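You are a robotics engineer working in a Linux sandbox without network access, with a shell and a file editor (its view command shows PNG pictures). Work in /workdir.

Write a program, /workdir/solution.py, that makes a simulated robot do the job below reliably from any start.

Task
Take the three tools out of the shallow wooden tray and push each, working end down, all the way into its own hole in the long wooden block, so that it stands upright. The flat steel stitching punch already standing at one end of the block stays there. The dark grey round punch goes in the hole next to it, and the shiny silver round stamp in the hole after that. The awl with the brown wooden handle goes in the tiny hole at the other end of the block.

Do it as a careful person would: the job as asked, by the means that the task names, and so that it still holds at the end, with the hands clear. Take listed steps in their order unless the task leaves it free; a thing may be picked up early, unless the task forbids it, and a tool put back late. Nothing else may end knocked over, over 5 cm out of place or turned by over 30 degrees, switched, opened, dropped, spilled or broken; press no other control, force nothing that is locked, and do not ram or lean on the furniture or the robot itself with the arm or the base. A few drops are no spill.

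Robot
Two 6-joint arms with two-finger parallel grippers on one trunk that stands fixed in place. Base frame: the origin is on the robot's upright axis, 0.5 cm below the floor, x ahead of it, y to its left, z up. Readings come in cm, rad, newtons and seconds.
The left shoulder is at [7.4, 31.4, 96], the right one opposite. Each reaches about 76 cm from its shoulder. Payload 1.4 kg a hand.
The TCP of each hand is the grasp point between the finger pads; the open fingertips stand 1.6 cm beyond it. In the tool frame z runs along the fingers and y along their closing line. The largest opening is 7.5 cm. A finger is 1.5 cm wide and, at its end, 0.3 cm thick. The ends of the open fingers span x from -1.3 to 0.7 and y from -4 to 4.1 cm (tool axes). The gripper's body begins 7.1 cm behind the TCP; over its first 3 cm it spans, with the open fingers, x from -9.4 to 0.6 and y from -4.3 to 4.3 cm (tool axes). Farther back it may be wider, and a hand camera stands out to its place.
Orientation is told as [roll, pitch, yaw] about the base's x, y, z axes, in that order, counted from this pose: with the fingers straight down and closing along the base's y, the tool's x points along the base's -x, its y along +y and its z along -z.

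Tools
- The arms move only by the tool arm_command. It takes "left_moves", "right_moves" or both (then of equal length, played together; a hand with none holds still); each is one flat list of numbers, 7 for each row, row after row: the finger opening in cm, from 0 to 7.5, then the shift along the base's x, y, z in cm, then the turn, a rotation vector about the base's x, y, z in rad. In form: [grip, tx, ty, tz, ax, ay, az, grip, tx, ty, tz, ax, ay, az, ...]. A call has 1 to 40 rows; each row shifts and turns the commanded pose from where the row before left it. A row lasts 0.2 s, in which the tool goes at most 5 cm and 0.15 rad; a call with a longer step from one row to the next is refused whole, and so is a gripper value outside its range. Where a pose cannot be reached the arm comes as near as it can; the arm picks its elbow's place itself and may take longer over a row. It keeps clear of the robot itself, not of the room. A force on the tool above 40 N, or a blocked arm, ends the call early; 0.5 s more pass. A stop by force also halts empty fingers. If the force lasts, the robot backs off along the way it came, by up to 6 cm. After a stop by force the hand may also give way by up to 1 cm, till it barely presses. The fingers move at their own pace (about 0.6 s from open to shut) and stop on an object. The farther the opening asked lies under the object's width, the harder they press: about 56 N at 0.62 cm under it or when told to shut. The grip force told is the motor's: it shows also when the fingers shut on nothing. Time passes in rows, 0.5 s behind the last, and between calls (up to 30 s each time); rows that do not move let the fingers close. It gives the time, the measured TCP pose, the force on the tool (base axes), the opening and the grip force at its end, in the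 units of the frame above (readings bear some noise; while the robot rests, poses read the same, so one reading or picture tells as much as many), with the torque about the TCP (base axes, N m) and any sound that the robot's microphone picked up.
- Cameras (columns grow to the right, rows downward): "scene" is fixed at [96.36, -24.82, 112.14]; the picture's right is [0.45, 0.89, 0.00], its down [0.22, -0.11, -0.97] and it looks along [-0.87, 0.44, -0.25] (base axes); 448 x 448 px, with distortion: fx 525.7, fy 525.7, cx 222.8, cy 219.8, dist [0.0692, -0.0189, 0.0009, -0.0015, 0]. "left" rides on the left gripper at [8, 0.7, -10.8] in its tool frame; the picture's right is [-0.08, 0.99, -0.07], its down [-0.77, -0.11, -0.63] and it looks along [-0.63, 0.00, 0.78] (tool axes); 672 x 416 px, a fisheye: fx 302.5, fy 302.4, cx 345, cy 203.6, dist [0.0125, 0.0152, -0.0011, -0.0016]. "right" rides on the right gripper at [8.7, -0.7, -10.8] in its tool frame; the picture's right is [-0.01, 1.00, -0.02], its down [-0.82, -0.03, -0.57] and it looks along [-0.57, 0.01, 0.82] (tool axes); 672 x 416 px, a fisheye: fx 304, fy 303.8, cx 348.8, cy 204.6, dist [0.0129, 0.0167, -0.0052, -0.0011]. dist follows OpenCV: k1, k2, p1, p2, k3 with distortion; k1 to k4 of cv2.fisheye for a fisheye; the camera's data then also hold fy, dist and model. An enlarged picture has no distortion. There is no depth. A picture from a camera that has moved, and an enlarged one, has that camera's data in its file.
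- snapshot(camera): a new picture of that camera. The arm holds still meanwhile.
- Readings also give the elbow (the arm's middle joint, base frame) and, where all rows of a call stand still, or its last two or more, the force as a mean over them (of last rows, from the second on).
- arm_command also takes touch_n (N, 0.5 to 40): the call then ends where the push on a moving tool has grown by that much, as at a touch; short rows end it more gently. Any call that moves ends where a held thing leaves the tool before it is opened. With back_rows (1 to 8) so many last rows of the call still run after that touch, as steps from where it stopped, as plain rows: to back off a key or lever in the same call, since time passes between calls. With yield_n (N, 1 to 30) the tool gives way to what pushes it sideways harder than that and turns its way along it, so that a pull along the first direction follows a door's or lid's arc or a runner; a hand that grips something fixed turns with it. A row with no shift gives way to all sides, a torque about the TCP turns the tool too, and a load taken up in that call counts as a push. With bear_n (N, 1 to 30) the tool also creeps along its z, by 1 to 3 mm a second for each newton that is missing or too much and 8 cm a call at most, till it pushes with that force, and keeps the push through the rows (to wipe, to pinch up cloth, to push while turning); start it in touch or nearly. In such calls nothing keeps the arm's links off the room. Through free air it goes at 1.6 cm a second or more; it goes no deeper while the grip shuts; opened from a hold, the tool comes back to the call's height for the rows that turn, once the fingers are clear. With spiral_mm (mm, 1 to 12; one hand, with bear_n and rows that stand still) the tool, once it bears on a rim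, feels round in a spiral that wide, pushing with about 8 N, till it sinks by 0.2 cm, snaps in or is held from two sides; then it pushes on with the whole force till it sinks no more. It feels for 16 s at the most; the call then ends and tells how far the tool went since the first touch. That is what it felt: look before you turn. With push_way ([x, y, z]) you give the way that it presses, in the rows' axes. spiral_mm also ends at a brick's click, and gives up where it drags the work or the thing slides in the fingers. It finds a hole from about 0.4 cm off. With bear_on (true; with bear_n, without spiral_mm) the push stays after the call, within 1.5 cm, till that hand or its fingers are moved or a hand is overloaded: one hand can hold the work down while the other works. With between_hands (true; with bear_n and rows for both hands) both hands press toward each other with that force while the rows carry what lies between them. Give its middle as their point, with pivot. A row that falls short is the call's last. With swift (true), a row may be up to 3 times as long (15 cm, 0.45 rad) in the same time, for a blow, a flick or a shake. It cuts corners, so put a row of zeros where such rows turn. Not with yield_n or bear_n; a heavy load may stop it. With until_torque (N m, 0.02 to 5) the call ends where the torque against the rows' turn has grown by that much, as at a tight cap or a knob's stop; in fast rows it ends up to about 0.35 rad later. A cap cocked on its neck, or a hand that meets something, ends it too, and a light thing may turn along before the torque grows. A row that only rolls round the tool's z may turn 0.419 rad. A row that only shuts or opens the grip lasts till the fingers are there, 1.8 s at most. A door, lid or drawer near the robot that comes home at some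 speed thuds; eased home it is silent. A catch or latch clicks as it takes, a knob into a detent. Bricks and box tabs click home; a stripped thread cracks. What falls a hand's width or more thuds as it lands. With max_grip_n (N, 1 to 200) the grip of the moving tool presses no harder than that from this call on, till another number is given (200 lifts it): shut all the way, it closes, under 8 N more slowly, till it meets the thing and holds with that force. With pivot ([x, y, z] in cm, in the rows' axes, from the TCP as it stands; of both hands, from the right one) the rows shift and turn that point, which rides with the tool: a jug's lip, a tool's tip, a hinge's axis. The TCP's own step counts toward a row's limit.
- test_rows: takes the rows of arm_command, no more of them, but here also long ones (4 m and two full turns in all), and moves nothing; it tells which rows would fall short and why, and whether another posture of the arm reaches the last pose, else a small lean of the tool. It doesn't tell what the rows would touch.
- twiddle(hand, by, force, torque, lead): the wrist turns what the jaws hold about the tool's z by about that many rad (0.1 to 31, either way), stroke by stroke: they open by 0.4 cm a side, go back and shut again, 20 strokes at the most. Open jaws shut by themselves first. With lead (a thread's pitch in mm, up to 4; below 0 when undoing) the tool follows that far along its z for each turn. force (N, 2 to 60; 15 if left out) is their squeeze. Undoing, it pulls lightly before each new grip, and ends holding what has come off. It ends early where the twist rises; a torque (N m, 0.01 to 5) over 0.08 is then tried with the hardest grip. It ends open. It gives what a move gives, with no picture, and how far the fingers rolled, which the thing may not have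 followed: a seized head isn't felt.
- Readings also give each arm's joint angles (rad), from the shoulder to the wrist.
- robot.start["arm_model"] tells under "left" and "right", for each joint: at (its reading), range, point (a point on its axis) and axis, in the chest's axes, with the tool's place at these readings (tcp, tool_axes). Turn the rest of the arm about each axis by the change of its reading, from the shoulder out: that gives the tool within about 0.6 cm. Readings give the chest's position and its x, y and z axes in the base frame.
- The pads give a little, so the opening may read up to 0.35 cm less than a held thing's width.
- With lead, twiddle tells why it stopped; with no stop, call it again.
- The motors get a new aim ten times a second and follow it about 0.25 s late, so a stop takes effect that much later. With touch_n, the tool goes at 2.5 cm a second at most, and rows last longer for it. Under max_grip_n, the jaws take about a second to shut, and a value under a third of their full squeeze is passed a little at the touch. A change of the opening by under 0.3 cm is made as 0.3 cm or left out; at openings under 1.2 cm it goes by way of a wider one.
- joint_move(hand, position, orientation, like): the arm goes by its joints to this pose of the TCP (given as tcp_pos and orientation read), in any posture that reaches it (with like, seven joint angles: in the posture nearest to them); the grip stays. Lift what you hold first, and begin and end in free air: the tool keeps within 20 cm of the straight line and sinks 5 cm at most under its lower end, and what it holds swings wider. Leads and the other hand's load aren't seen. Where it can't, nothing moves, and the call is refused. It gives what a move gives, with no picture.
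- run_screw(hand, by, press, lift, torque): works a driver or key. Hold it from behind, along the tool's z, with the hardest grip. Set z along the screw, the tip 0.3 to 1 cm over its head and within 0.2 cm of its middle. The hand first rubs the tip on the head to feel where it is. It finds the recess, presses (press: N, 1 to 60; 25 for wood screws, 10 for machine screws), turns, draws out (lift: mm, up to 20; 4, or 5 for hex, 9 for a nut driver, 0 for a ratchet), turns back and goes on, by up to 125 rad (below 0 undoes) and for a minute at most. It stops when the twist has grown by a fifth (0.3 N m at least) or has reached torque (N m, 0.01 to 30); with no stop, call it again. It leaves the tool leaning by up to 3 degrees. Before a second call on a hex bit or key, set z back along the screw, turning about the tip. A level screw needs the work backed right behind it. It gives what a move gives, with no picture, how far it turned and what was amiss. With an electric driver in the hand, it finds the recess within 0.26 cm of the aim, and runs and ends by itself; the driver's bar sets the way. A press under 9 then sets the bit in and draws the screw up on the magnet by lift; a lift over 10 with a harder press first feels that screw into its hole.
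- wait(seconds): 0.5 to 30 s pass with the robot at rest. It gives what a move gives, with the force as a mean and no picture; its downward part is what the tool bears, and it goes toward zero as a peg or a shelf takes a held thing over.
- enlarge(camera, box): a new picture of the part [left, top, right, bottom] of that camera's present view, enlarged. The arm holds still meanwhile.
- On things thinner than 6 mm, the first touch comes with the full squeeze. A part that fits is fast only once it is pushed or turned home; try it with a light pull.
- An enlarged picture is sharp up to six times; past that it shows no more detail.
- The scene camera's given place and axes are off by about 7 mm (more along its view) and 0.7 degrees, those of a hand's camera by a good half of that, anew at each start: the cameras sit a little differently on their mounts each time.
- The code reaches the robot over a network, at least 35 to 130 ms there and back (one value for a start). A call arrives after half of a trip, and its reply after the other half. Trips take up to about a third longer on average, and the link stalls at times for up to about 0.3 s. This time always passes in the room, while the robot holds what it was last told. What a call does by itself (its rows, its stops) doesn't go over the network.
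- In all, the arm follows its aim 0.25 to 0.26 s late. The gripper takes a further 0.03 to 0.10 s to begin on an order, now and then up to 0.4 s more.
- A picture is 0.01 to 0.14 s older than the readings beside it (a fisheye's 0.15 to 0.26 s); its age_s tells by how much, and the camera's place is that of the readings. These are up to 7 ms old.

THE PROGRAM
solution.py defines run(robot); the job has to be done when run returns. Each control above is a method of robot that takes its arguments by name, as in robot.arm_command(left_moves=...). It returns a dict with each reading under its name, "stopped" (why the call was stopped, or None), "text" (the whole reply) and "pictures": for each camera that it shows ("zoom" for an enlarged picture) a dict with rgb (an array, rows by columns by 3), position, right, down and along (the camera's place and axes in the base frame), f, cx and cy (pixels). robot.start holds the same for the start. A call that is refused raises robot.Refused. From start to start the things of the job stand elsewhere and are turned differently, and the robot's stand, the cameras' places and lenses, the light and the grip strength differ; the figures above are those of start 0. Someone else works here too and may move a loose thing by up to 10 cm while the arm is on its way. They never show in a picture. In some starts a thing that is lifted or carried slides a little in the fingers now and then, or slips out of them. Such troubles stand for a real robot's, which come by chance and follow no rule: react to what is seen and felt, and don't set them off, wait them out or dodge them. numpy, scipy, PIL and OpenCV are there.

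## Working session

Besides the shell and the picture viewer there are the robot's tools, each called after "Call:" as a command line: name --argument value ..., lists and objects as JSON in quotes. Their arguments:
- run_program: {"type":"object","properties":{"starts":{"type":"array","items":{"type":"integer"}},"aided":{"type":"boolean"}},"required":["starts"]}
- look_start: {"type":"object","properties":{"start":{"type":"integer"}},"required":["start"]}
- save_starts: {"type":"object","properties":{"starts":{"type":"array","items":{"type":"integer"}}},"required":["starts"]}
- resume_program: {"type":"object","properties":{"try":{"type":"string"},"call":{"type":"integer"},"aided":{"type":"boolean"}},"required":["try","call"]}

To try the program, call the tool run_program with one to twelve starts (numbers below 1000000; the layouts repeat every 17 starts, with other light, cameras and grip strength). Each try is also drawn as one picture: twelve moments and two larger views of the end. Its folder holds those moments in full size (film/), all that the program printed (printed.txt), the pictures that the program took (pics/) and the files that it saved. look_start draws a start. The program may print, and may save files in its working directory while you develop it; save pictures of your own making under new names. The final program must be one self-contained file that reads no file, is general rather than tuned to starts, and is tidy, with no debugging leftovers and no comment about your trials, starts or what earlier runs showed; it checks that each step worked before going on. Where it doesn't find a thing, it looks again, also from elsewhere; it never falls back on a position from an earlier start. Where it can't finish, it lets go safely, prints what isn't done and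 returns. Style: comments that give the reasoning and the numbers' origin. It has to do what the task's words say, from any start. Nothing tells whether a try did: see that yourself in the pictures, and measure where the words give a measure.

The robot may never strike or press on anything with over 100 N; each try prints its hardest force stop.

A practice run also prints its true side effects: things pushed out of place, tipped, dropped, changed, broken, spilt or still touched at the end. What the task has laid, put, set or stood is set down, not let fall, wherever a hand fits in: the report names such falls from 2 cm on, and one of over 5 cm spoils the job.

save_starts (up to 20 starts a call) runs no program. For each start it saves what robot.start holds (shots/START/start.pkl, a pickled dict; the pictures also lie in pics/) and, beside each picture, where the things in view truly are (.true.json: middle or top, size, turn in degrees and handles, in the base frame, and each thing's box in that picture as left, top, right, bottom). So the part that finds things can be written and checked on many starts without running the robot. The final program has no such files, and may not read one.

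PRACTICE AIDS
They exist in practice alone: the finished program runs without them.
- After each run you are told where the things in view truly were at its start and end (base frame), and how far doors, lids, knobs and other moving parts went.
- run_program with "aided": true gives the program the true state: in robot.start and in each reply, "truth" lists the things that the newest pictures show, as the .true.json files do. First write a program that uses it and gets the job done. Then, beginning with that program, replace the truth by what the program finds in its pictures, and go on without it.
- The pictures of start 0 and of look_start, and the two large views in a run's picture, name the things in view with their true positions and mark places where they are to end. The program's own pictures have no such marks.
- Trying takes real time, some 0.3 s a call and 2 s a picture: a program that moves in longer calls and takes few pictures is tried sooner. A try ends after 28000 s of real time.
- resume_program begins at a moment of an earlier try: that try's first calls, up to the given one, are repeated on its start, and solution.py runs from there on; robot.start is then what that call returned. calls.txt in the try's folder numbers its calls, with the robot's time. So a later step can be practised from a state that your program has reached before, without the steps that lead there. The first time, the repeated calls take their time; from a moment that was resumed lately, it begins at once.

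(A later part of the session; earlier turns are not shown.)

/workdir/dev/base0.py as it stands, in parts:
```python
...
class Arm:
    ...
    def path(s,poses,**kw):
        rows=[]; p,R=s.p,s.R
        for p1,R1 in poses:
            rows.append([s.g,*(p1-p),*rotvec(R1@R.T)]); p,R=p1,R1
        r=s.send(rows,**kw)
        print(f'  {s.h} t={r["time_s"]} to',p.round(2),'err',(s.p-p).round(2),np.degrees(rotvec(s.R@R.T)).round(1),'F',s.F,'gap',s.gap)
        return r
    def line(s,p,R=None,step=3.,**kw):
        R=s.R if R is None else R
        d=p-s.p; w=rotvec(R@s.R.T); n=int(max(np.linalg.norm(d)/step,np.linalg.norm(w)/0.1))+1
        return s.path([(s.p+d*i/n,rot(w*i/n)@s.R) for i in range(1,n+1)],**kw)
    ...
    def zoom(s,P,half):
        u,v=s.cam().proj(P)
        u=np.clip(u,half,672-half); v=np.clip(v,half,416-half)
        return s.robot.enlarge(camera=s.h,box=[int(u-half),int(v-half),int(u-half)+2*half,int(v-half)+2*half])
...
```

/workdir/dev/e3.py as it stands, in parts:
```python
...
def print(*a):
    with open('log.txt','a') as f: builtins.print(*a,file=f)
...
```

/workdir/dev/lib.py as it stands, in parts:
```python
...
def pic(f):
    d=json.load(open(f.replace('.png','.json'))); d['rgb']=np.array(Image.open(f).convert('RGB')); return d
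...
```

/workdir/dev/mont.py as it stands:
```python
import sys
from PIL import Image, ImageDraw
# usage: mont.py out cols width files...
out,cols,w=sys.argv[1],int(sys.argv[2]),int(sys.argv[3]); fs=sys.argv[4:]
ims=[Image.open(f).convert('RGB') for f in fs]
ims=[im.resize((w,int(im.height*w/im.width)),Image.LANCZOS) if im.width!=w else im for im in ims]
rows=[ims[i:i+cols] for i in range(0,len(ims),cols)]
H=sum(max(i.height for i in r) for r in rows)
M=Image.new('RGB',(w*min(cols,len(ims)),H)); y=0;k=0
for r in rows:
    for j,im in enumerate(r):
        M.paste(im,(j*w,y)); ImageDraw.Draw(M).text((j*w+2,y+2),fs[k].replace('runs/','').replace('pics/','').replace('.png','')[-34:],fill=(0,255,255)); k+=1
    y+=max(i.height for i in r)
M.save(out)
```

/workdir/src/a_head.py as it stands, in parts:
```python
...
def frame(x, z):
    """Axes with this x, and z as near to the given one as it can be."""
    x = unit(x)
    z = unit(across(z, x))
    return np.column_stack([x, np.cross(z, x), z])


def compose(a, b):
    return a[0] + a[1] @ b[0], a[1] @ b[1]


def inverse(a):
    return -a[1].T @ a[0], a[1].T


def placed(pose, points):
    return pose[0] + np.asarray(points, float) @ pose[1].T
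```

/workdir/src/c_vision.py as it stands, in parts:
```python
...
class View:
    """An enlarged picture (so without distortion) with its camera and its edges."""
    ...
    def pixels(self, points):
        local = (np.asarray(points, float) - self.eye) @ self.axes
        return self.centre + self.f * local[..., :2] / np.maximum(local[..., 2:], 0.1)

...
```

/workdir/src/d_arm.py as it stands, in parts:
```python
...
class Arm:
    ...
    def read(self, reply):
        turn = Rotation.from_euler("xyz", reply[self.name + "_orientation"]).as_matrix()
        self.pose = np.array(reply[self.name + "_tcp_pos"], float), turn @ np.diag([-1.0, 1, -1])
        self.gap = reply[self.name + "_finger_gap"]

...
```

Call:
run_program --starts '[0,2,3,4,6,7,8,12]' --aided true

```text
start 0: the program ran to its end; ended at 30 s after 26 calls; force stops 0; side effects: none; picture: runs/007_start0/film.png
truly, at the start (base frame, cm): round hole punch middle [40.2, 27.8, 81.5], turned -96.0 degrees; round hole punch hole top [46.7, 1.3, 81.3], turned -91.0 degrees; star stamp middle [39.7, 22.1, 81.5], turned -96.0 degrees; star stamp hole top [46.6, -3.5, 81.3], turned -91.0 degrees; scratch awl middle [39.9, 19.5, 82.2], turned 128.0 degrees; awl hole top [46.5, -8.3, 81.3], turned -91.0 degrees; stitching punch middle [46.8, 6.1, 86.8], turned -99.0 degrees; tool block middle [46.6, -1.1, 82.5], turned -91.0 degrees; finished work tray middle [40.5, 22.8, 81.7], turned -96.0 degrees; clamp screw middle [62.7, 8.4, 89.0], turned to 0.0 degrees (shut 0.0, open 720.0); opened needle packet middle [62.6, 0.6, 80.6], its own corners [[58.5, 3.2, 80.5], [60.3, -3.7, 80.5], [66.7, -2.1, 80.5], [64.9, 4.9, 80.5]], 100% lying open; clamp jaw middle [61.8, 16.1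, 89.1], slid to 0.0 (shut 0.0, open 0.8); bone folder middle [67.4, -6.6, 80.8], turned -18.0 degrees
truly, at the end (base frame, cm): round hole punch middle [40.2, 27.8, 81.5], turned -96.0 degrees; round hole punch hole top [46.7, 1.3, 81.3], turned -91.0 degrees; star stamp middle [39.7, 22.1, 81.5], turned -96.0 degrees; star stamp hole top [46.6, -3.5, 81.3], turned -91.0 degrees; scratch awl middle [39.9, 19.5, 82.2], turned 128.0 degrees; awl hole top [46.5, -8.3, 81.3], turned -91.0 degrees; stitching punch middle [46.8, 6.1, 86.8], turned -99.0 degrees; tool block middle [46.6, -1.1, 82.5], turned -91.0 degrees; spare harness needle middle [60.2, -17.6, 80.5], turned -63.0 degrees; spare harness needle middle [59.9, -11.9, 80.5], turned -103.0 degrees; spare harness needle middle [63.7, -16.6, 80.5], turned -117.0 degrees; car key fob lock button middle [68.9, -22.7, 82.1], slid to -0.0 (shut 0.0, open 0.1); leather key fob holder middle [69.7, -21.2, 81.6], turned -141.0 degrees; car key fob middle [69.9, -21.0, 81.4], turned -141.0 degrees; bone folder middle [67.4, -6.6, 80.8], turned -18.0 degrees; opened needle packet middle [62.6, 0.6, 80.6], its own corners [[58.5, 3.2, 80.5], [60.3, -3.7, 80.5], [66.7, -2.1, 80.5], [64.9, 4.9, 80.5]], 100% lying open
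truly, parts that move: clamp screw turns from 0 (shut) to 720 (open) degrees: 0 at the start, 0 to 0 on the way, 0 at the end; clamp jaw slides from 0 (shut) to 8 (open) mm: 0 at the start, 0 to 0 on the way, 0 at the end; thread burner button slides from 0 (shut) to 2 (open) mm: -0 at the start, -0 to -0 on the way, -0 at the end; car key fob lock button slides from 0 (shut) to 1 (open) mm: -0 at the start, -0 to -0 on the way, -0 at the end

start 2: the program ran to its end; ended at 27 s after 26 calls; force stops 0; side effects: none; picture: runs/007_start2/film.png
truly, at the start (base frame, cm): round hole punch middle [42.2, 10.5, 82.0], turned -77.0 degrees; round hole punch hole top [49.2, -21.6, 81.7], turned -105.0 degrees; star stamp middle [43.5, 4.5, 82.0], turned -77.0 degrees; star stamp hole top [48.0, -26.2, 81.7], turned -105.0 degrees; scratch awl middle [45.3, 1.0, 82.7], turned -179.0 degrees; awl hole top [46.7, -30.9, 81.7], turned -105.0 degrees; stitching punch middle [50.5, -17.0, 87.2], turned -115.0 degrees; tool block middle [48.6, -23.9, 82.9], turned -105.0 degrees; finished work tray middle [44.7, 4.6, 82.2], turned -77.0 degrees; spare harness needle middle [57.2, -16.4, 80.9], turned -95.0 degrees; spare harness needle middle [59.1, -15.9, 80.9], turned -115.0 degrees; broken needle point middle [60.9, -12.1, 80.9], turned -105.0 degrees; punching pad middle [66.4, 43.7, 84.5], turned -91.0 degrees; granite slab middle [66.4, 43.7, 82.5], turned -88.0 degrees; waxed thread middle [63.1, -27.9, 81.0]; spare harness needle middle [64.0, -12.8, 80.9], turned -64.0 degrees
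truly, at the end (base frame, cm): round hole punch middle [42.2, 10.5, 82.0], turned -77.0 degrees; round hole punch hole top [49.2, -21.6, 81.7], turned -105.0 degrees; star stamp middle [43.5, 4.5, 82.0], turned -77.0 degrees; star stamp hole top [48.0, -26.2, 81.7], turned -105.0 degrees; scratch awl middle [45.3, 1.0, 82.7], turned -179.0 degrees; awl hole top [46.7, -30.9, 81.7], turned -105.0 degrees; stitching punch middle [50.5, -17.0, 87.2], turned -115.0 degrees; tool block middle [48.6, -23.9, 82.9], turned -105.0 degrees; spare harness needle middle [57.2, -16.4, 80.9], turned -95.0 degrees; spare harness needle middle [59.1, -15.9, 80.9], turned -115.0 degrees; broken needle point middle [60.9, -12.1, 80.9], turned -105.0 degrees; waxed thread middle [63.1, -27.9, 81.0]; finished work tray middle [44.7, 4.6, 82.2], turned -77.0 degrees; spare harness needle middle [64.0, -12.8, 80.9], turned -64.0 degrees; car key fob lock button middle [68.0, -22.8, 82.5], slid to -0.0 (shut 0.0, open 0.1); leather key fob holder middle [68.9, -21.4, 82.0], turned -146.0 degrees
truly, parts that move: car key fob unlock button slides from 0 (shut) to 1 (open) mm: -0 at the start, -0 to -0 on the way, -0 at the end; clamp jaw slides from 0 (shut) to 8 (open) mm: 0 at the start, 0 to 0 on the way, 0 at the end; clamp screw turns from 0 (shut) to 720 (open) degrees: 0 at the start, 0 to 0 on the way, 0 at the end; car key fob lock button slides from 0 (shut) to 1 (open) mm: -0 at the start, -0 to -0 on the way, -0 at the end

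start 3: the program ran to its end; ended at 26 s after 26 calls; force stops 0; side effects: none; picture: runs/007_start3/film.png
truly, at the start (base frame, cm): round hole punch middle [52.1, 5.9, 81.2], turned -110.0 degrees; round hole punch hole top [52.4, -23.6, 80.8], turned -73.0 degrees; star stamp middle [49.9, 0.1, 81.2], turned -110.0 degrees; star stamp hole top [53.8, -28.2, 80.8], turned -73.0 degrees; scratch awl middle [49.4, -3.8, 81.9], turned 93.0 degrees; awl hole top [55.2, -32.8, 80.8], turned -73.0 degrees; stitching punch middle [51.0, -19.0, 86.3], turned 107.0 degrees; tool block middle [53.1, -25.9, 82.0], turned -73.0 degrees; finished work tray middle [51.0, -0.4, 81.3], turned -110.0 degrees; waxed thread middle [64.8, -40.1, 80.2]
truly, at the end (base frame, cm): round hole punch middle [52.1, 5.9, 81.2], turned -110.0 degrees; round hole punch hole top [52.4, -23.6, 80.8], turned -73.0 degrees; star stamp middle [49.9, 0.1, 81.2], turned -110.0 degrees; star stamp hole top [53.8, -28.2, 80.8], turned -73.0 degrees; scratch awl middle [49.4, -3.8, 81.9], turned 93.0 degrees; awl hole top [55.2, -32.8, 80.8], turned -73.0 degrees; stitching punch middle [51.0, -19.0, 86.3], turned 107.0 degrees; tool block middle [53.1, -25.9, 82.0], turned -73.0 degrees; finished work tray middle [51.0, -0.4, 81.3], turned -110.0 degrees; opened needle packet middle [68.1, -9.3, 80.1], its own corners [[64.4, -6.2, 80.1], [65.3, -13.3, 80.1], [71.8, -12.5, 80.1], [70.9, -5.3, 80.1]], 100% lying open; clamp screw middle [69.2, -1.6, 88.6], turned to 0.0 degrees (shut 0.0, open 720.0); bone folder middle [72.0, -17.1, 80.4], turned -25.0 degrees; waxed thread middle [64.8, -40.1, 80.2]; leather key fob holder middle [72.5, -31.8, 81.2], turned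 -148.0 degrees; car key fob middle [72.7, -31.6, 81.0], turned -148.0 degrees; clamp jaw middle [69.3, 6.2, 88.7], slid to 0.0 (shut 0.0, open 0.8)
truly, parts that move: clamp screw turns from 0 (shut) to 720 (open) degrees: 0 at the start, 0 to 0 on the way, 0 at the end; clamp jaw slides from 0 (shut) to 8 (open) mm: 0 at the start, 0 to 0 on the way, 0 at the end

start 4: the program ran to its end; ended at 27 s after 26 calls; force stops 0; side effects: none; picture: runs/007_start4/film.png
truly, at the start (base frame, cm): round hole punch middle [44.3, 30.4, 80.6], turned -74.0 degrees; round hole punch hole top [51.5, 0.9, 80.3], turned -83.0 degrees; star stamp middle [45.9, 24.3, 80.6], turned -74.0 degrees; star stamp hole top [52.0, -3.9, 80.3], turned -83.0 degrees; scratch awl middle [48.1, 20.8, 81.3], turned 107.0 degrees; awl hole top [52.6, -8.7, 80.3], turned -83.0 degrees; stitching punch middle [50.9, 5.6, 85.8], turned 101.0 degrees; tool block middle [51.7, -1.5, 81.5], turned -83.0 degrees; finished work tray middle [47.0, 24.5, 80.8], turned -74.0 degrees; spare harness needle middle [60.4, -16.4, 79.5], turned -77.0 degrees; spare harness needle middle [61.7, -13.8, 79.5], turned -60.0 degrees; clamp screw middle [68.3, 8.2, 88.0], turned to 0.0 degrees (shut 0.0, open 720.0)
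truly, at the end (base frame, cm): round hole punch middle [44.3, 30.4, 80.6], turned -74.0 degrees; round hole punch hole top [51.5, 0.9, 80.3], turned -83.0 degrees; star stamp middle [45.9, 24.3, 80.6], turned -74.0 degrees; star stamp hole top [52.0, -3.9, 80.3], turned -83.0 degrees; scratch awl middle [48.1, 20.8, 81.3], turned 107.0 degrees; awl hole top [52.6, -8.7, 80.3], turned -83.0 degrees; stitching punch middle [50.9, 5.6, 85.8], turned 101.0 degrees; tool block middle [51.7, -1.5, 81.5], turned -83.0 degrees; spare harness needle middle [60.4, -16.4, 79.5], turned -77.0 degrees; spare harness needle middle [61.7, -13.8, 79.5], turned -60.0 degrees; spare harness needle middle [62.9, -14.7, 79.5], turned -60.0 degrees; broken needle point middle [68.9, -11.9, 79.5], turned -79.0 degrees; waxed thread middle [69.9, -28.8, 79.5]; car key fob lock button middle [73.8, -23.0, 81.1], slid to -0.0 (shut 0.0, open 0.1); leather key fob holder middle [74.6, -21.5, 80.6], turned -142.0 degrees; opened needle packet middle [68.0, 0.4, 79.6], its own corners [[63.9, 3.2, 79.5], [65.6, -3.8, 79.5], [72.0, -2.3, 79.5], [70.4, 4.7, 79.5]], 100% lying open
truly, parts that move: clamp screw turns from 0 (shut) to 720 (open) degrees: 0 at the start, 0 to 0 on the way, 0 at the end; clamp jaw slides from 0 (shut) to 8 (open) mm: 0 at the start, 0 to 0 on the way, 0 at the end; car key fob lock button slides from 0 (shut) to 1 (open) mm: -0 at the start, -0 to -0 on the way, -0 at the end

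start 6: the program ran to its end; ended at 28 s after 26 calls; force stops 0; side effects: none; picture: runs/007_start6/film.png
truly, at the start (base frame, cm): round hole punch middle [46.2, 29.6, 81.7], turned -80.0 degrees; round hole punch hole top [49.6, -1.2, 81.4], turned -69.0 degrees; star stamp middle [47.2, 23.5, 81.7], turned -80.0 degrees; star stamp hole top [51.3, -5.7, 81.4], turned -69.0 degrees; scratch awl middle [48.8, 20.1, 82.4], turned 178.0 degrees; awl hole top [53.0, -10.2, 81.4], turned -69.0 degrees; stitching punch middle [47.9, 3.2, 86.9], turned 117.0 degrees; tool block middle [50.4, -3.5, 82.6], turned -69.0 degrees; broken needle point middle [60.9, -10.2, 80.6], turned -99.0 degrees; finished work tray middle [48.4, 23.6, 81.9], turned -80.0 degrees; clamp screw middle [67.0, 3.2, 89.1], turned to 0.0 degrees (shut 0.0, open 720.0); opened needle packet middle [66.1, -4.5, 80.7], its own corners [[62.3, -1.4, 80.6], [63.4, -8.6, 80.6], [70.0, -7.5, 80.6], [68.8, -0.4, 80.6]], 100% lying open
truly, at the end (base frame, cm): round hole punch middle [46.2, 29.6, 81.7], turned -80.0 degrees; round hole punch hole top [49.6, -1.2, 81.4], turned -69.0 degrees; star stamp middle [47.2, 23.5, 81.7], turned -80.0 degrees; star stamp hole top [51.3, -5.7, 81.4], turned -69.0 degrees; scratch awl middle [48.8, 20.1, 82.4], turned 178.0 degrees; awl hole top [53.0, -10.2, 81.4], turned -69.0 degrees; stitching punch middle [47.9, 3.2, 86.9], turned 117.0 degrees; tool block middle [50.4, -3.5, 82.6], turned -69.0 degrees; broken needle point middle [60.9, -10.2, 80.6], turned -99.0 degrees; waxed thread middle [63.8, -36.8, 80.7]; opened needle packet middle [66.1, -4.5, 80.7], its own corners [[62.3, -1.4, 80.6], [63.4, -8.6, 80.6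], [70.0, -7.5, 80.6], [68.8, -0.4, 80.6]], 100% lying open; bone folder middle [70.3, -12.1, 80.9], turned -23.0 degrees; leather key fob holder middle [71.2, -26.8, 81.8], turned -146.0 degrees; clamp screw middle [67.0, 3.2, 89.1], turned to 0.0 degrees (shut 0.0, open 720.0); clamp jaw middle [66.9, 11.0, 89.2], slid to 0.0 (shut 0.0, open 0.8); finished work tray middle [48.4, 23.6, 81.9], turned -80.0 degrees
truly, parts that move: clamp screw turns from 0 (shut) to 720 (open) degrees: 0 at the start, 0 to 0 on the way, 0 at the end; clamp jaw slides from 0 (shut) to 8 (open) mm: 0 at the start, 0 to 0 on the way, 0 at the end; car key fob unlock button slides from 0 (shut) to 1 (open) mm: -0 at the start, -0 to -0 on the way, -0 at the end; car key fob lock button slides from 0 (shut) to 1 (open) mm: -0 at the start, -0 to -0 on the way, -0 at the end

start 7: the program ran to its end; ended at 28 s after 26 calls; force stops 0; side effects: none; picture: runs/007_start7/film.png
truly, at the start (base frame, cm): round hole punch middle [41.1, 15.2, 80.9], turned -92.0 degrees; round hole punch hole top [41.4, -15.1, 80.6], turned -99.0 degrees; star stamp middle [40.8, 9.0, 80.9], turned -92.0 degrees; star stamp hole top [40.6, -19.9, 80.6], turned -99.0 degrees; scratch awl middle [41.7, 5.4, 81.6], turned 166.0 degrees; awl hole top [39.9, -24.6, 80.6], turned -99.0 degrees; stitching punch middle [42.1, -10.4, 86.1], turned 71.0 degrees; tool block middle [41.0, -17.5, 81.8], turned -99.0 degrees; waxed thread middle [55.3, -40.8, 79.9]; leather key fob holder middle [63.8, -31.7, 81.0], turned -153.0 degrees; bone folder middle [64.6, -17.0, 80.1], turned -30.0 degrees; opened needle packet middle [61.4, -8.9, 79.9], its own corners [[58.0, -5.4,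 79.8], [58.2, -12.6, 79.8], [64.8, -12.4, 79.8], [64.6, -5.2, 79.8]], 100% lying open; clamp screw middle [63.2, -1.3, 88.3], turned to 0.0 degrees (shut 0.0, open 720.0); finished work tray middle [42.0, 8.9, 81.1], turned -92.0 degrees; thread burner middle [59.2, -51.9, 80.7], turned -29.0 degrees; pliers handle middle [66.5, -44.5, 80.3], turned to 11.0 degrees (shut 11.0, open 0.0)
truly, at the end (base frame, cm): round hole punch middle [41.1, 15.2, 80.9], turned -92.0 degrees; round hole punch hole top [41.4, -15.1, 80.6], turned -99.0 degrees; star stamp middle [40.8, 9.0, 80.9], turned -92.0 degrees; star stamp hole top [40.6, -19.9, 80.6], turned -99.0 degrees; scratch awl middle [41.7, 5.4, 81.6], turned 166.0 degrees; awl hole top [39.9, -24.6, 80.6], turned -99.0 degrees; stitching punch middle [42.1, -10.4, 86.1], turned 71.0 degrees; tool block middle [41.0, -17.5, 81.8], turned -99.0 degrees; spare harness needle middle [51.7, -20.9, 79.9], turned -87.0 degrees; opened needle packet middle [61.4, -8.9, 79.9], its own corners [[58.0, -5.4, 79.8], [58.2, -12.6, 79.8], [64.8, -12.4, 79.8], [64.6, -5.2, 79.8]], 100% lying open; bone folder middle [64.6, -17.0, 80.1], turned -30.0 degrees; clamp screw middle [63.2, -1.3, 88.3], turned to 0.0 degrees (shut 0.0, open 720.0); finished work tray middle [42.0, 8.9, 81.1], turned -92.0 degrees; waxed thread middle [55.3, -40.8, 79.9]; leather key fob holder middle [63.8, -31.7, 81.0], turned -153.0 degrees; clamp jaw middle [63.9, 6.4, 88.5], slid to 0.0 (shut 0.0, open 0.8)
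truly, parts that move: clamp screw turns from 0 (shut) to 720 (open) degrees: 0 at the start, 0 to 0 on the way, 0 at the end; pliers handle turns from 11 (shut) to 0 (open) degrees: 11 at the start, 11 to 11 on the way, 11 at the end; clamp jaw slides from 0 (shut) to 8 (open) mm: 0 at the start, 0 to 0 on the way, 0 at the end; car key fob unlock button slides from 0 (shut) to 1 (open) mm: -0 at the start, -0 to -0 on the way, -0 at the end; car key fob lock button slides from 0 (shut) to 1 (open) mm: -0 at the start, -0 to -0 on the way, -0 at the end

start 8: the program ran to its end; ended at 28 s after 26 calls; force stops 0; side effects: none; picture: runs/007_start8/film.png
truly, at the start (base frame, cm): round hole punch middle [50.5, 1.6, 81.3], turned -77.0 degrees; round hole punch hole top [50.4, -26.5, 81.0], turned -77.0 degrees; star stamp middle [51.9, -3.9, 81.3], turned -77.0 degrees; star stamp hole top [51.6, -31.1, 81.0], turned -77.0 degrees; scratch awl middle [53.0, -6.3, 82.0], turned 147.0 degrees; awl hole top [52.7, -35.8, 81.0], turned -77.0 degrees; stitching punch middle [49.3, -21.8, 86.5], turned 103.0 degrees; tool block middle [51.0, -28.8, 82.2], turned -77.0 degrees; finished work tray middle [52.5, -3.0, 81.4], turned -77.0 degrees; waxed thread middle [62.9, -42.1, 80.3]; opened needle packet middle [68.9, -11.9, 80.3], its own corners [[65.4, -8.5, 80.3], [65.8, -15.7, 80.3], [72.4, -15.4, 80.3], [72.0, -8.2, 80.3]], 100% lying open; bone folder middle [72.2, -20.0, 80.5], turned -29.0 degrees; clamp screw middle [70.6, -4.3, 88.7], turned to 0.0 degrees (shut 0.0, open 720.0)
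truly, at the end (base frame, cm): round hole punch middle [50.5, 1.6, 81.3], turned -77.0 degrees; round hole punch hole top [50.4, -26.5, 81.0], turned -77.0 degrees; star stamp middle [51.9, -3.9, 81.3], turned -77.0 degrees; star stamp hole top [51.6, -31.1, 81.0], turned -77.0 degrees; scratch awl middle [53.0, -6.3, 82.0], turned 147.0 degrees; awl hole top [52.7, -35.8, 81.0], turned -77.0 degrees; stitching punch middle [49.3, -21.8, 86.5], turned 103.0 degrees; tool block middle [51.0, -28.8, 82.2], turned -77.0 degrees; spare harness needle middle [60.5, -21.7, 80.3], turned -118.0 degrees; finished work tray middle [52.5, -3.0, 81.4], turned -77.0 degrees; opened needle packet middle [68.9, -11.9, 80.3], its own corners [[65.4, -8.5, 80.3], [65.8, -15.7, 80.3], [72.4, -15.4, 80.3], [72.0, -8.2, 80.3]], 100% lying open; clamp screw middle [70.6, -4.3, 88.7], turned to 0.0 degrees (shut 0.0, open 720.0); bone folder middle [72.2, -20.0, 80.5], turned -29.0 degrees; waxed thread middle [62.9, -42.1, 80.3]; leather key fob holder middle [71.4, -34.7, 81.4], turned -152.0 degrees; clamp jaw middle [71.3, 3.4, 88.9], slid to 0.0 (shut 0.0, open 0.8)
truly, parts that move: clamp screw turns from 0 (shut) to 720 (open) degrees: 0 at the start, 0 to 0 on the way, 0 at the end; clamp jaw slides from 0 (shut) to 8 (open) mm: 0 at the start, 0 to 0 on the way, 0 at the end; car key fob unlock button slides from 0 (shut) to 1 (open) mm: -0 at the start, -0 to -0 on the way, -0 at the end; car key fob lock button slides from 0 (shut) to 1 (open) mm: -0 at the start, -0 to -0 on the way, -0 at the end

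start 12: the program ran to its end; ended at 29 s after 26 calls; force stops 0; side effects: none; picture: runs/007_start12/film.png
truly, at the start (base frame, cm): round hole punch middle [48.8, 22.1, 80.4], turned -73.0 degrees; round hole punch hole top [57.0, -6.5, 80.1], turned -67.0 degrees; star stamp middle [50.6, 17.2, 80.4], turned -73.0 degrees; star stamp hole top [58.9, -10.9, 80.1], turned -67.0 degrees; scratch awl middle [51.8, 14.5, 81.1], turned 150.0 degrees; awl hole top [60.8, -15.4, 80.1], turned -67.0 degrees; stitching punch middle [55.2, -2.1, 85.6], turned -69.0 degrees; tool block middle [58.0, -8.7, 81.3], turned -67.0 degrees; finished work tray middle [51.1, 17.7, 80.5], turned -73.0 degrees
truly, at the end (base frame, cm): round hole punch middle [48.8, 22.1, 80.4], turned -73.0 degrees; round hole punch hole top [57.0, -6.5, 80.1], turned -67.0 degrees; star stamp middle [50.6, 17.2, 80.4], turned -73.0 degrees; star stamp hole top [58.9, -10.9, 80.1], turned -67.0 degrees; scratch awl middle [51.8, 14.5, 81.1], turned 150.0 degrees; awl hole top [60.8, -15.4, 80.1], turned -67.0 degrees; stitching punch middle [55.2, -2.1, 85.6], turned -69.0 degrees; tool block middle [58.0, -8.7, 81.3], turned -67.0 degrees; spare harness needle middle [68.6, -20.5, 79.4], turned -73.0 degrees; opened needle packet middle [71.8, -3.4, 79.4], its own corners [[67.9, -0.6, 79.4], [69.3, -7.6, 79.4], [75.8, -6.3, 79.4], [74.3, 0.8, 79.4]], 100% lying open; waxed thread middle [73.4, -34.6, 79.5]; car key fob lock button middle [77.0, -27.0, 80.9], slid to -0.0 (shut 0.0, open 0.1); bone folder middle [76.3, -10.9, 79.6], turned -20.0 degrees; clamp screw middle [72.3, 4.3, 87.8], turned to 0.0 degrees (shut 0.0, open 720.0); leather key fob holder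 middle [77.9, -25.5, 80.5], turned -143.0 degrees; finished work tray middle [51.1, 17.7, 80.5], turned -73.0 degrees
truly, parts that move: clamp jaw slides from 0 (shut) to 8 (open) mm: 0 at the start, 0 to 0 on the way, 0 at the end; clamp screw turns from 0 (shut) to 720 (open) degrees: 0 at the start, 0 to 0 on the way, 0 at the end; car key fob unlock button slides from 0 (shut) to 1 (open) mm: -0 at the start, -0 to -0 on the way, -0 at the end; car key fob lock button slides from 0 (shut) to 1 (open) mm: -0 at the start, -0 to -0 on the way, -0 at the end
```

```bash
cd /workdir && cat runs/007*/log.txt; ls runs/007_start4/pics | grep png | tr '\n' ' '; python dev/mont.py dev/m.png 4 480 runs/007_start4/pics/{002,003,006,007,011,013,022,023,025,026,016,018}_zoom.png
```

```text
(np.float64(1.0595923624007084), -60, 0)
(np.float64(1.0493012741647316), -60, 5)
(np.float64(1.0558185282511565), -60, 5)
(np.float64(1.0470874442729188), -60, 0)
(np.float64(1.074051248874277), -65, 0)
(np.float64(1.1007490827576554), -65, 0)
(np.float64(1.0504325617451904), -65, 0)
(np.float64(1.0874948578646555), -65, 0)
000_left.png 000_right.png 000_scene.png 002_zoom.png 003_zoom.png 004_zoom.png 007_zoom.png 008_zoom.png 009_zoom.png 012_zoom.png 014_zoom.png 018_zoom.png 020_zoom.png 025_zoom.png 026_zoom.png 029_zoom.png 030_zoom.png Traceback (most recent call last):
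  File "/workdir/dev/mont.py", line 5, in <module>
    ims=[Image.open(f).convert('RGB') for f in fs]
         ~~~~~~~~~~^^^
    fp = builtins.open(filename, "rb")
FileNotFoundError: [Errno 2] No such file or directory: 'runs/007_start4/pics/006_zoom.png'
```

View /workdir/dev/m.png

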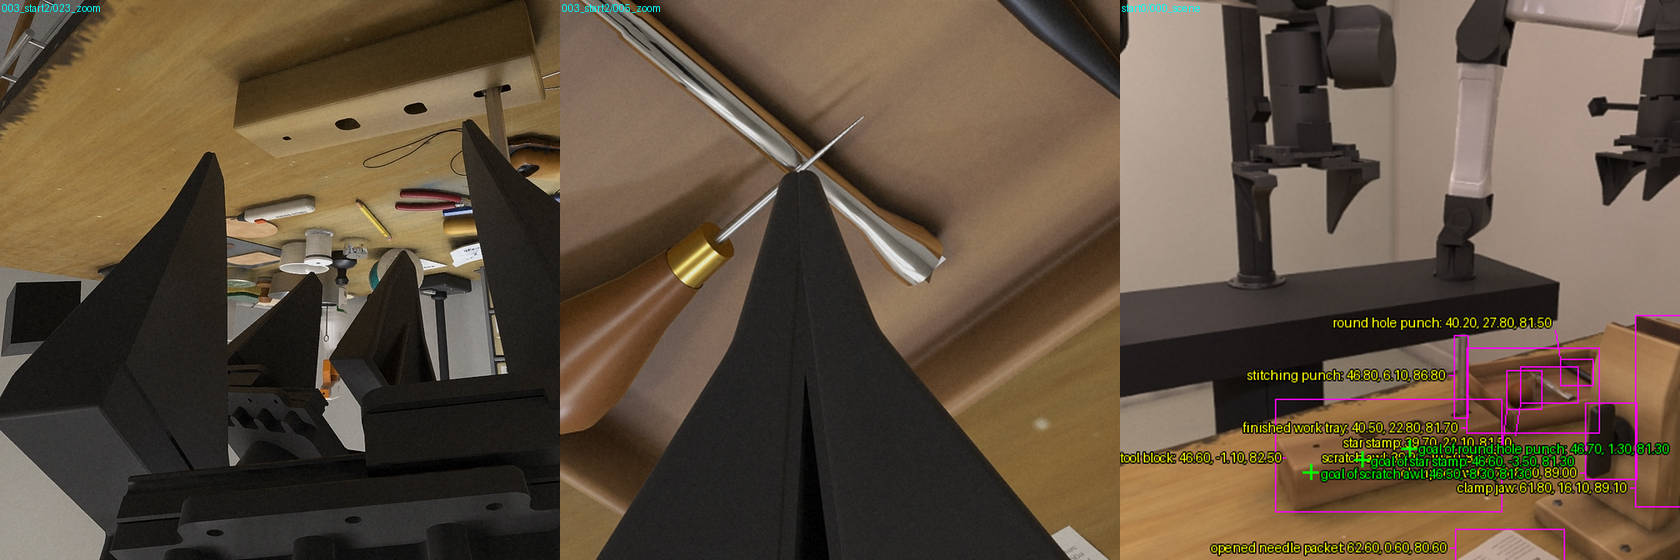

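```bash
cd /workdir && python dev/mont.py dev/m.png 4 480 runs/007_start4/pics/{002,003,007,008,004,012,014,018,025,026,029,030}_zoom.png
```

```text
(no output)
```

View /workdir/dev/m.png

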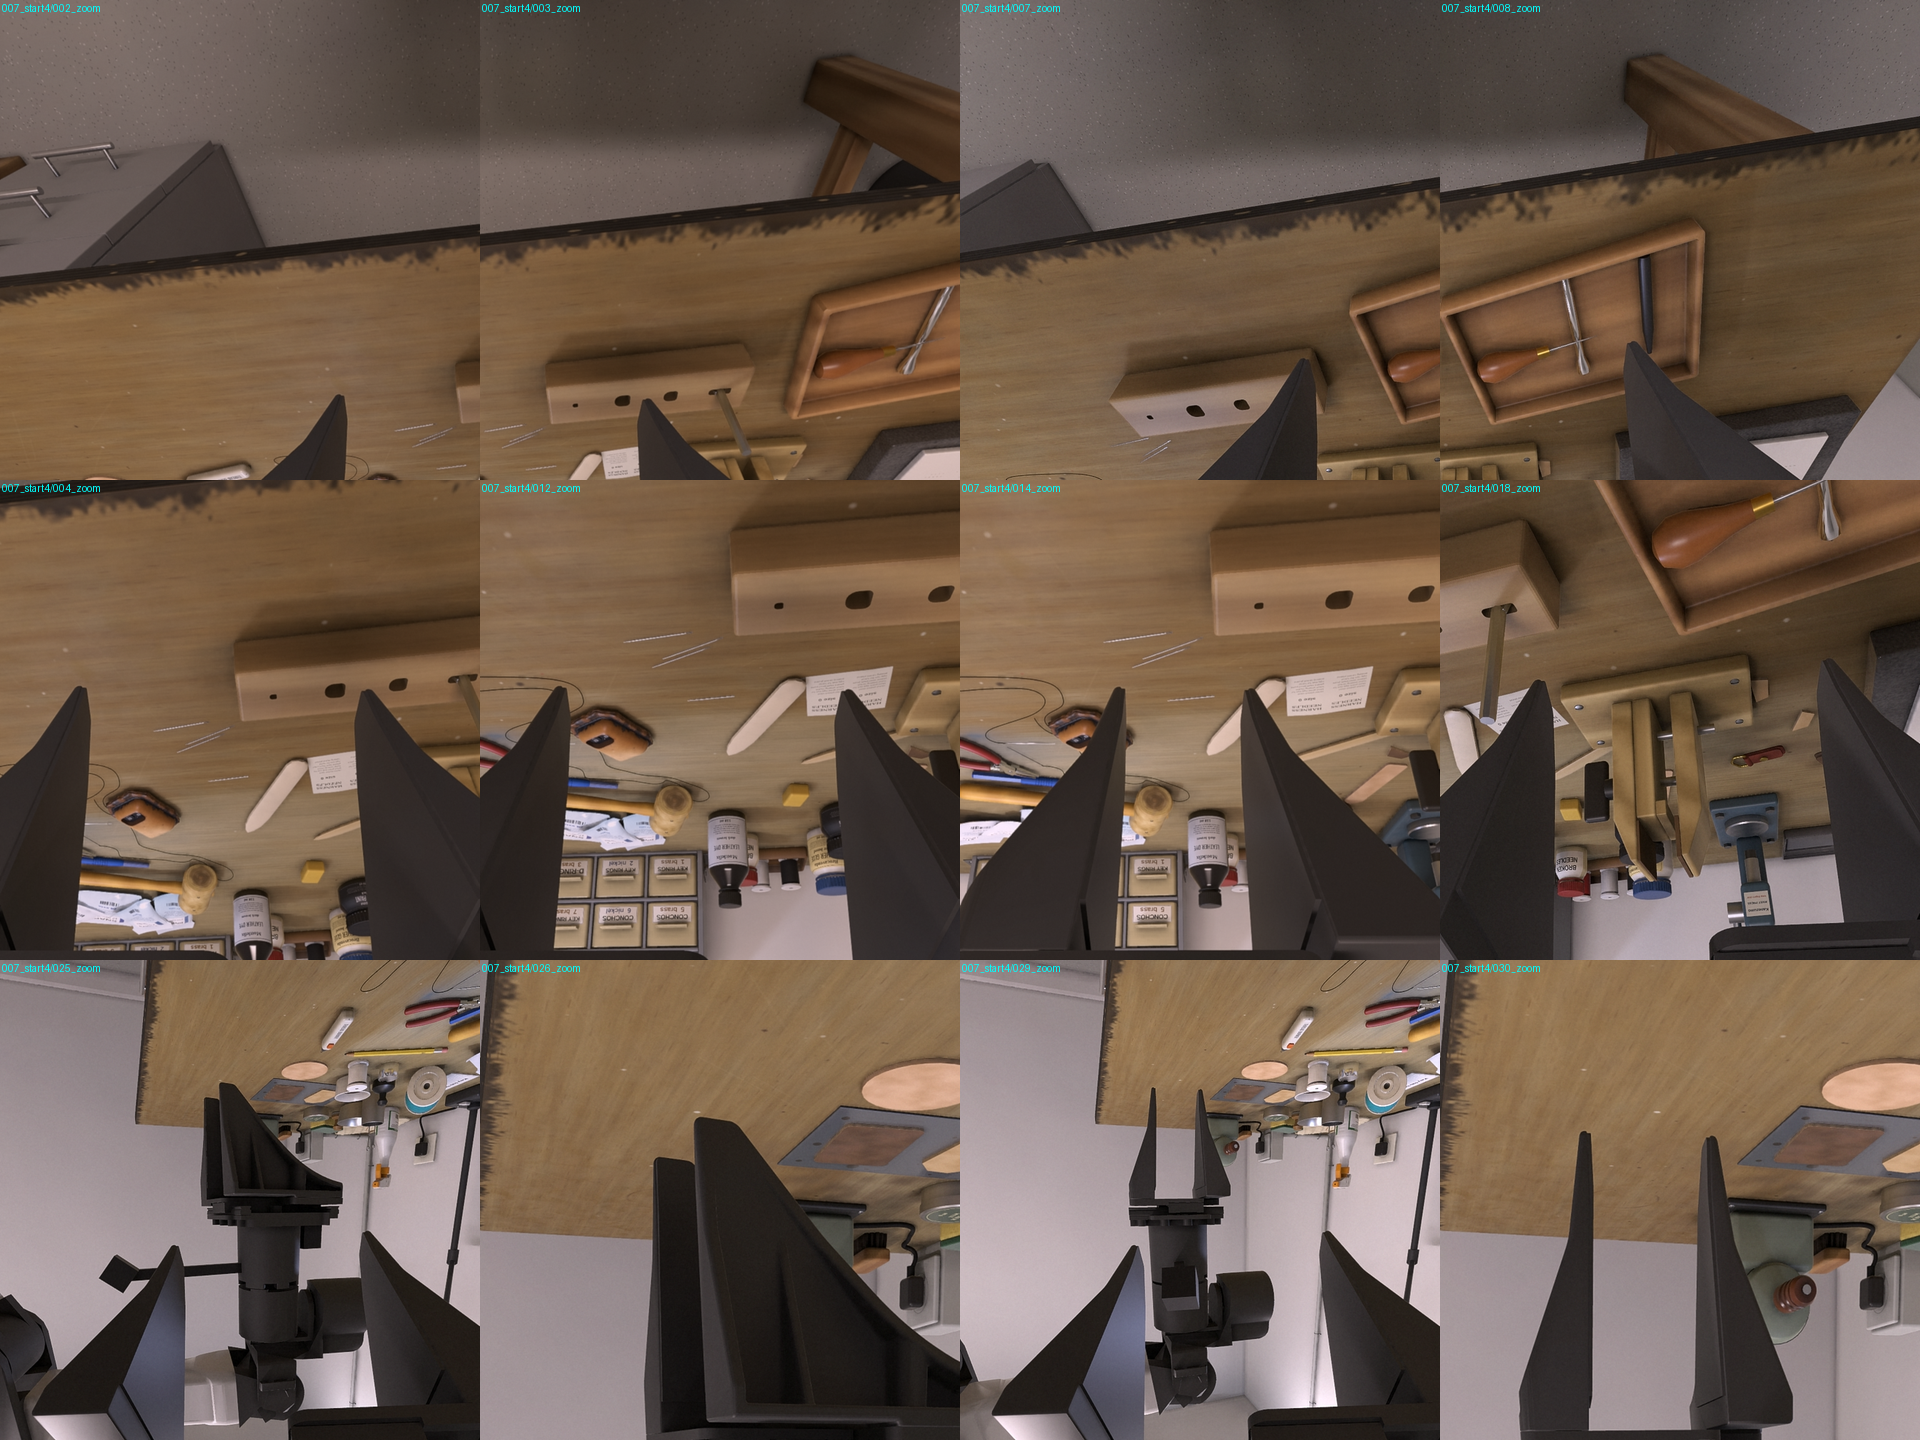

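```bash
cd /workdir && cat >> dev/lib.py <<'EOF'
def hand(d,h): return np.array(d[h+'_tcp_pos'],float),Rotation.from_euler('xyz',d[h+'_orientation']).as_matrix()@np.diag([-1.,1,-1])
def looks(run):
    recs=[json.loads(l) for l in open(run+'/rec.txt')]
    recs=[r for r in recs if r['call']=='enlarge']
    fs=sorted(glob.glob(run+'/pics/*zoom.png'),key=lambda f:int(os.path.basename(f).split('_')[0]))
    for r,f in zip(recs,fs): r['file']=f; r['cam']=r['kw']['camera']; r['T']={t['name']:t for t in r.get('truth') or []}
    return recs
def rectify(v,plane,xr,yr,k):
    X,Y=np.meshgrid(np.arange(xr[0],xr[1],1/k),np.arange(yr[0],yr[1],1/k))
    px=v.pixels(placed(plane,np.stack([X,Y,0*X],-1))).astype(np.float32)
    im=cv2.remap(v.rgb,px[...,0],px[...,1],cv2.INTER_CUBIC)
    return np.clip(im,0,255)
def grid(im,xr,yr,k,st=1):
    im=np.ascontiguousarray(im.astype(np.uint8)); o=im.copy()
    for x in np.arange(np.ceil(xr[0]/st)*st,xr[1],st):
        cv2.line(o,(int((x-xr[0])*k),0),(int((x-xr[0])*k),9999),(0,255,255),1); cv2.putText(im,f'{x:g}',(int((x-xr[0])*k)+2,10),0,.35,(255,255,0))
    for y in np.arange(np.ceil(yr[0]/st)*st,yr[1],st):
        cv2.line(o,(0,int((y-yr[0])*k)),(9999,int((y-yr[0])*k)),(0,255,255),1); cv2.putText(im,f'{y:g}',(0,int((y-yr[0])*k)-2),0,.35,(255,255,0))
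    return cv2.addWeighted(im,.8,o,.2,0)
EOF
cat > dev/t3.py <<'EOF'
exec(open('/workdir/dev/lib.py').read())
R=looks('runs/007_start4'); ims=[]
for i,(xr,yr,k,st) in zip((10,11,12,13),[((-16,14),(-30,4),20,2),((-8,3),(-8,3.33),60,1),((-12,12),(-30,4),20,2),((-5,5),(-8,3.33),60,1)]):
    r=R[i]; v=View(pic(r['file'])); H=hand(r,'right'); print(placed(inverse(H),v.eye))
    pl=compose(H,(np.array([0,1.6 if i==11 else 0,0]),frame([1,0,0],np.array([0,-1.,0])))) if i<12 else compose(H,(np.array([0.5 if i==13 else -4.4,0,0]),frame([0,1,0],np.array([1.,0,0]))))
    ims.append(grid(255*(rectify(v,pl,xr,yr,k)/255)**.6,xr,yr,k,st)[:680])
Image.fromarray(np.hstack(ims)).save('dev/m.png')
EOF
python dev/t3.py
```

```text
[10.71 27.35 -8.05]
[10.71 27.35 -8.05]
[29.16 -2.74 -7.72]
[29.16 -2.74 -7.72]
```

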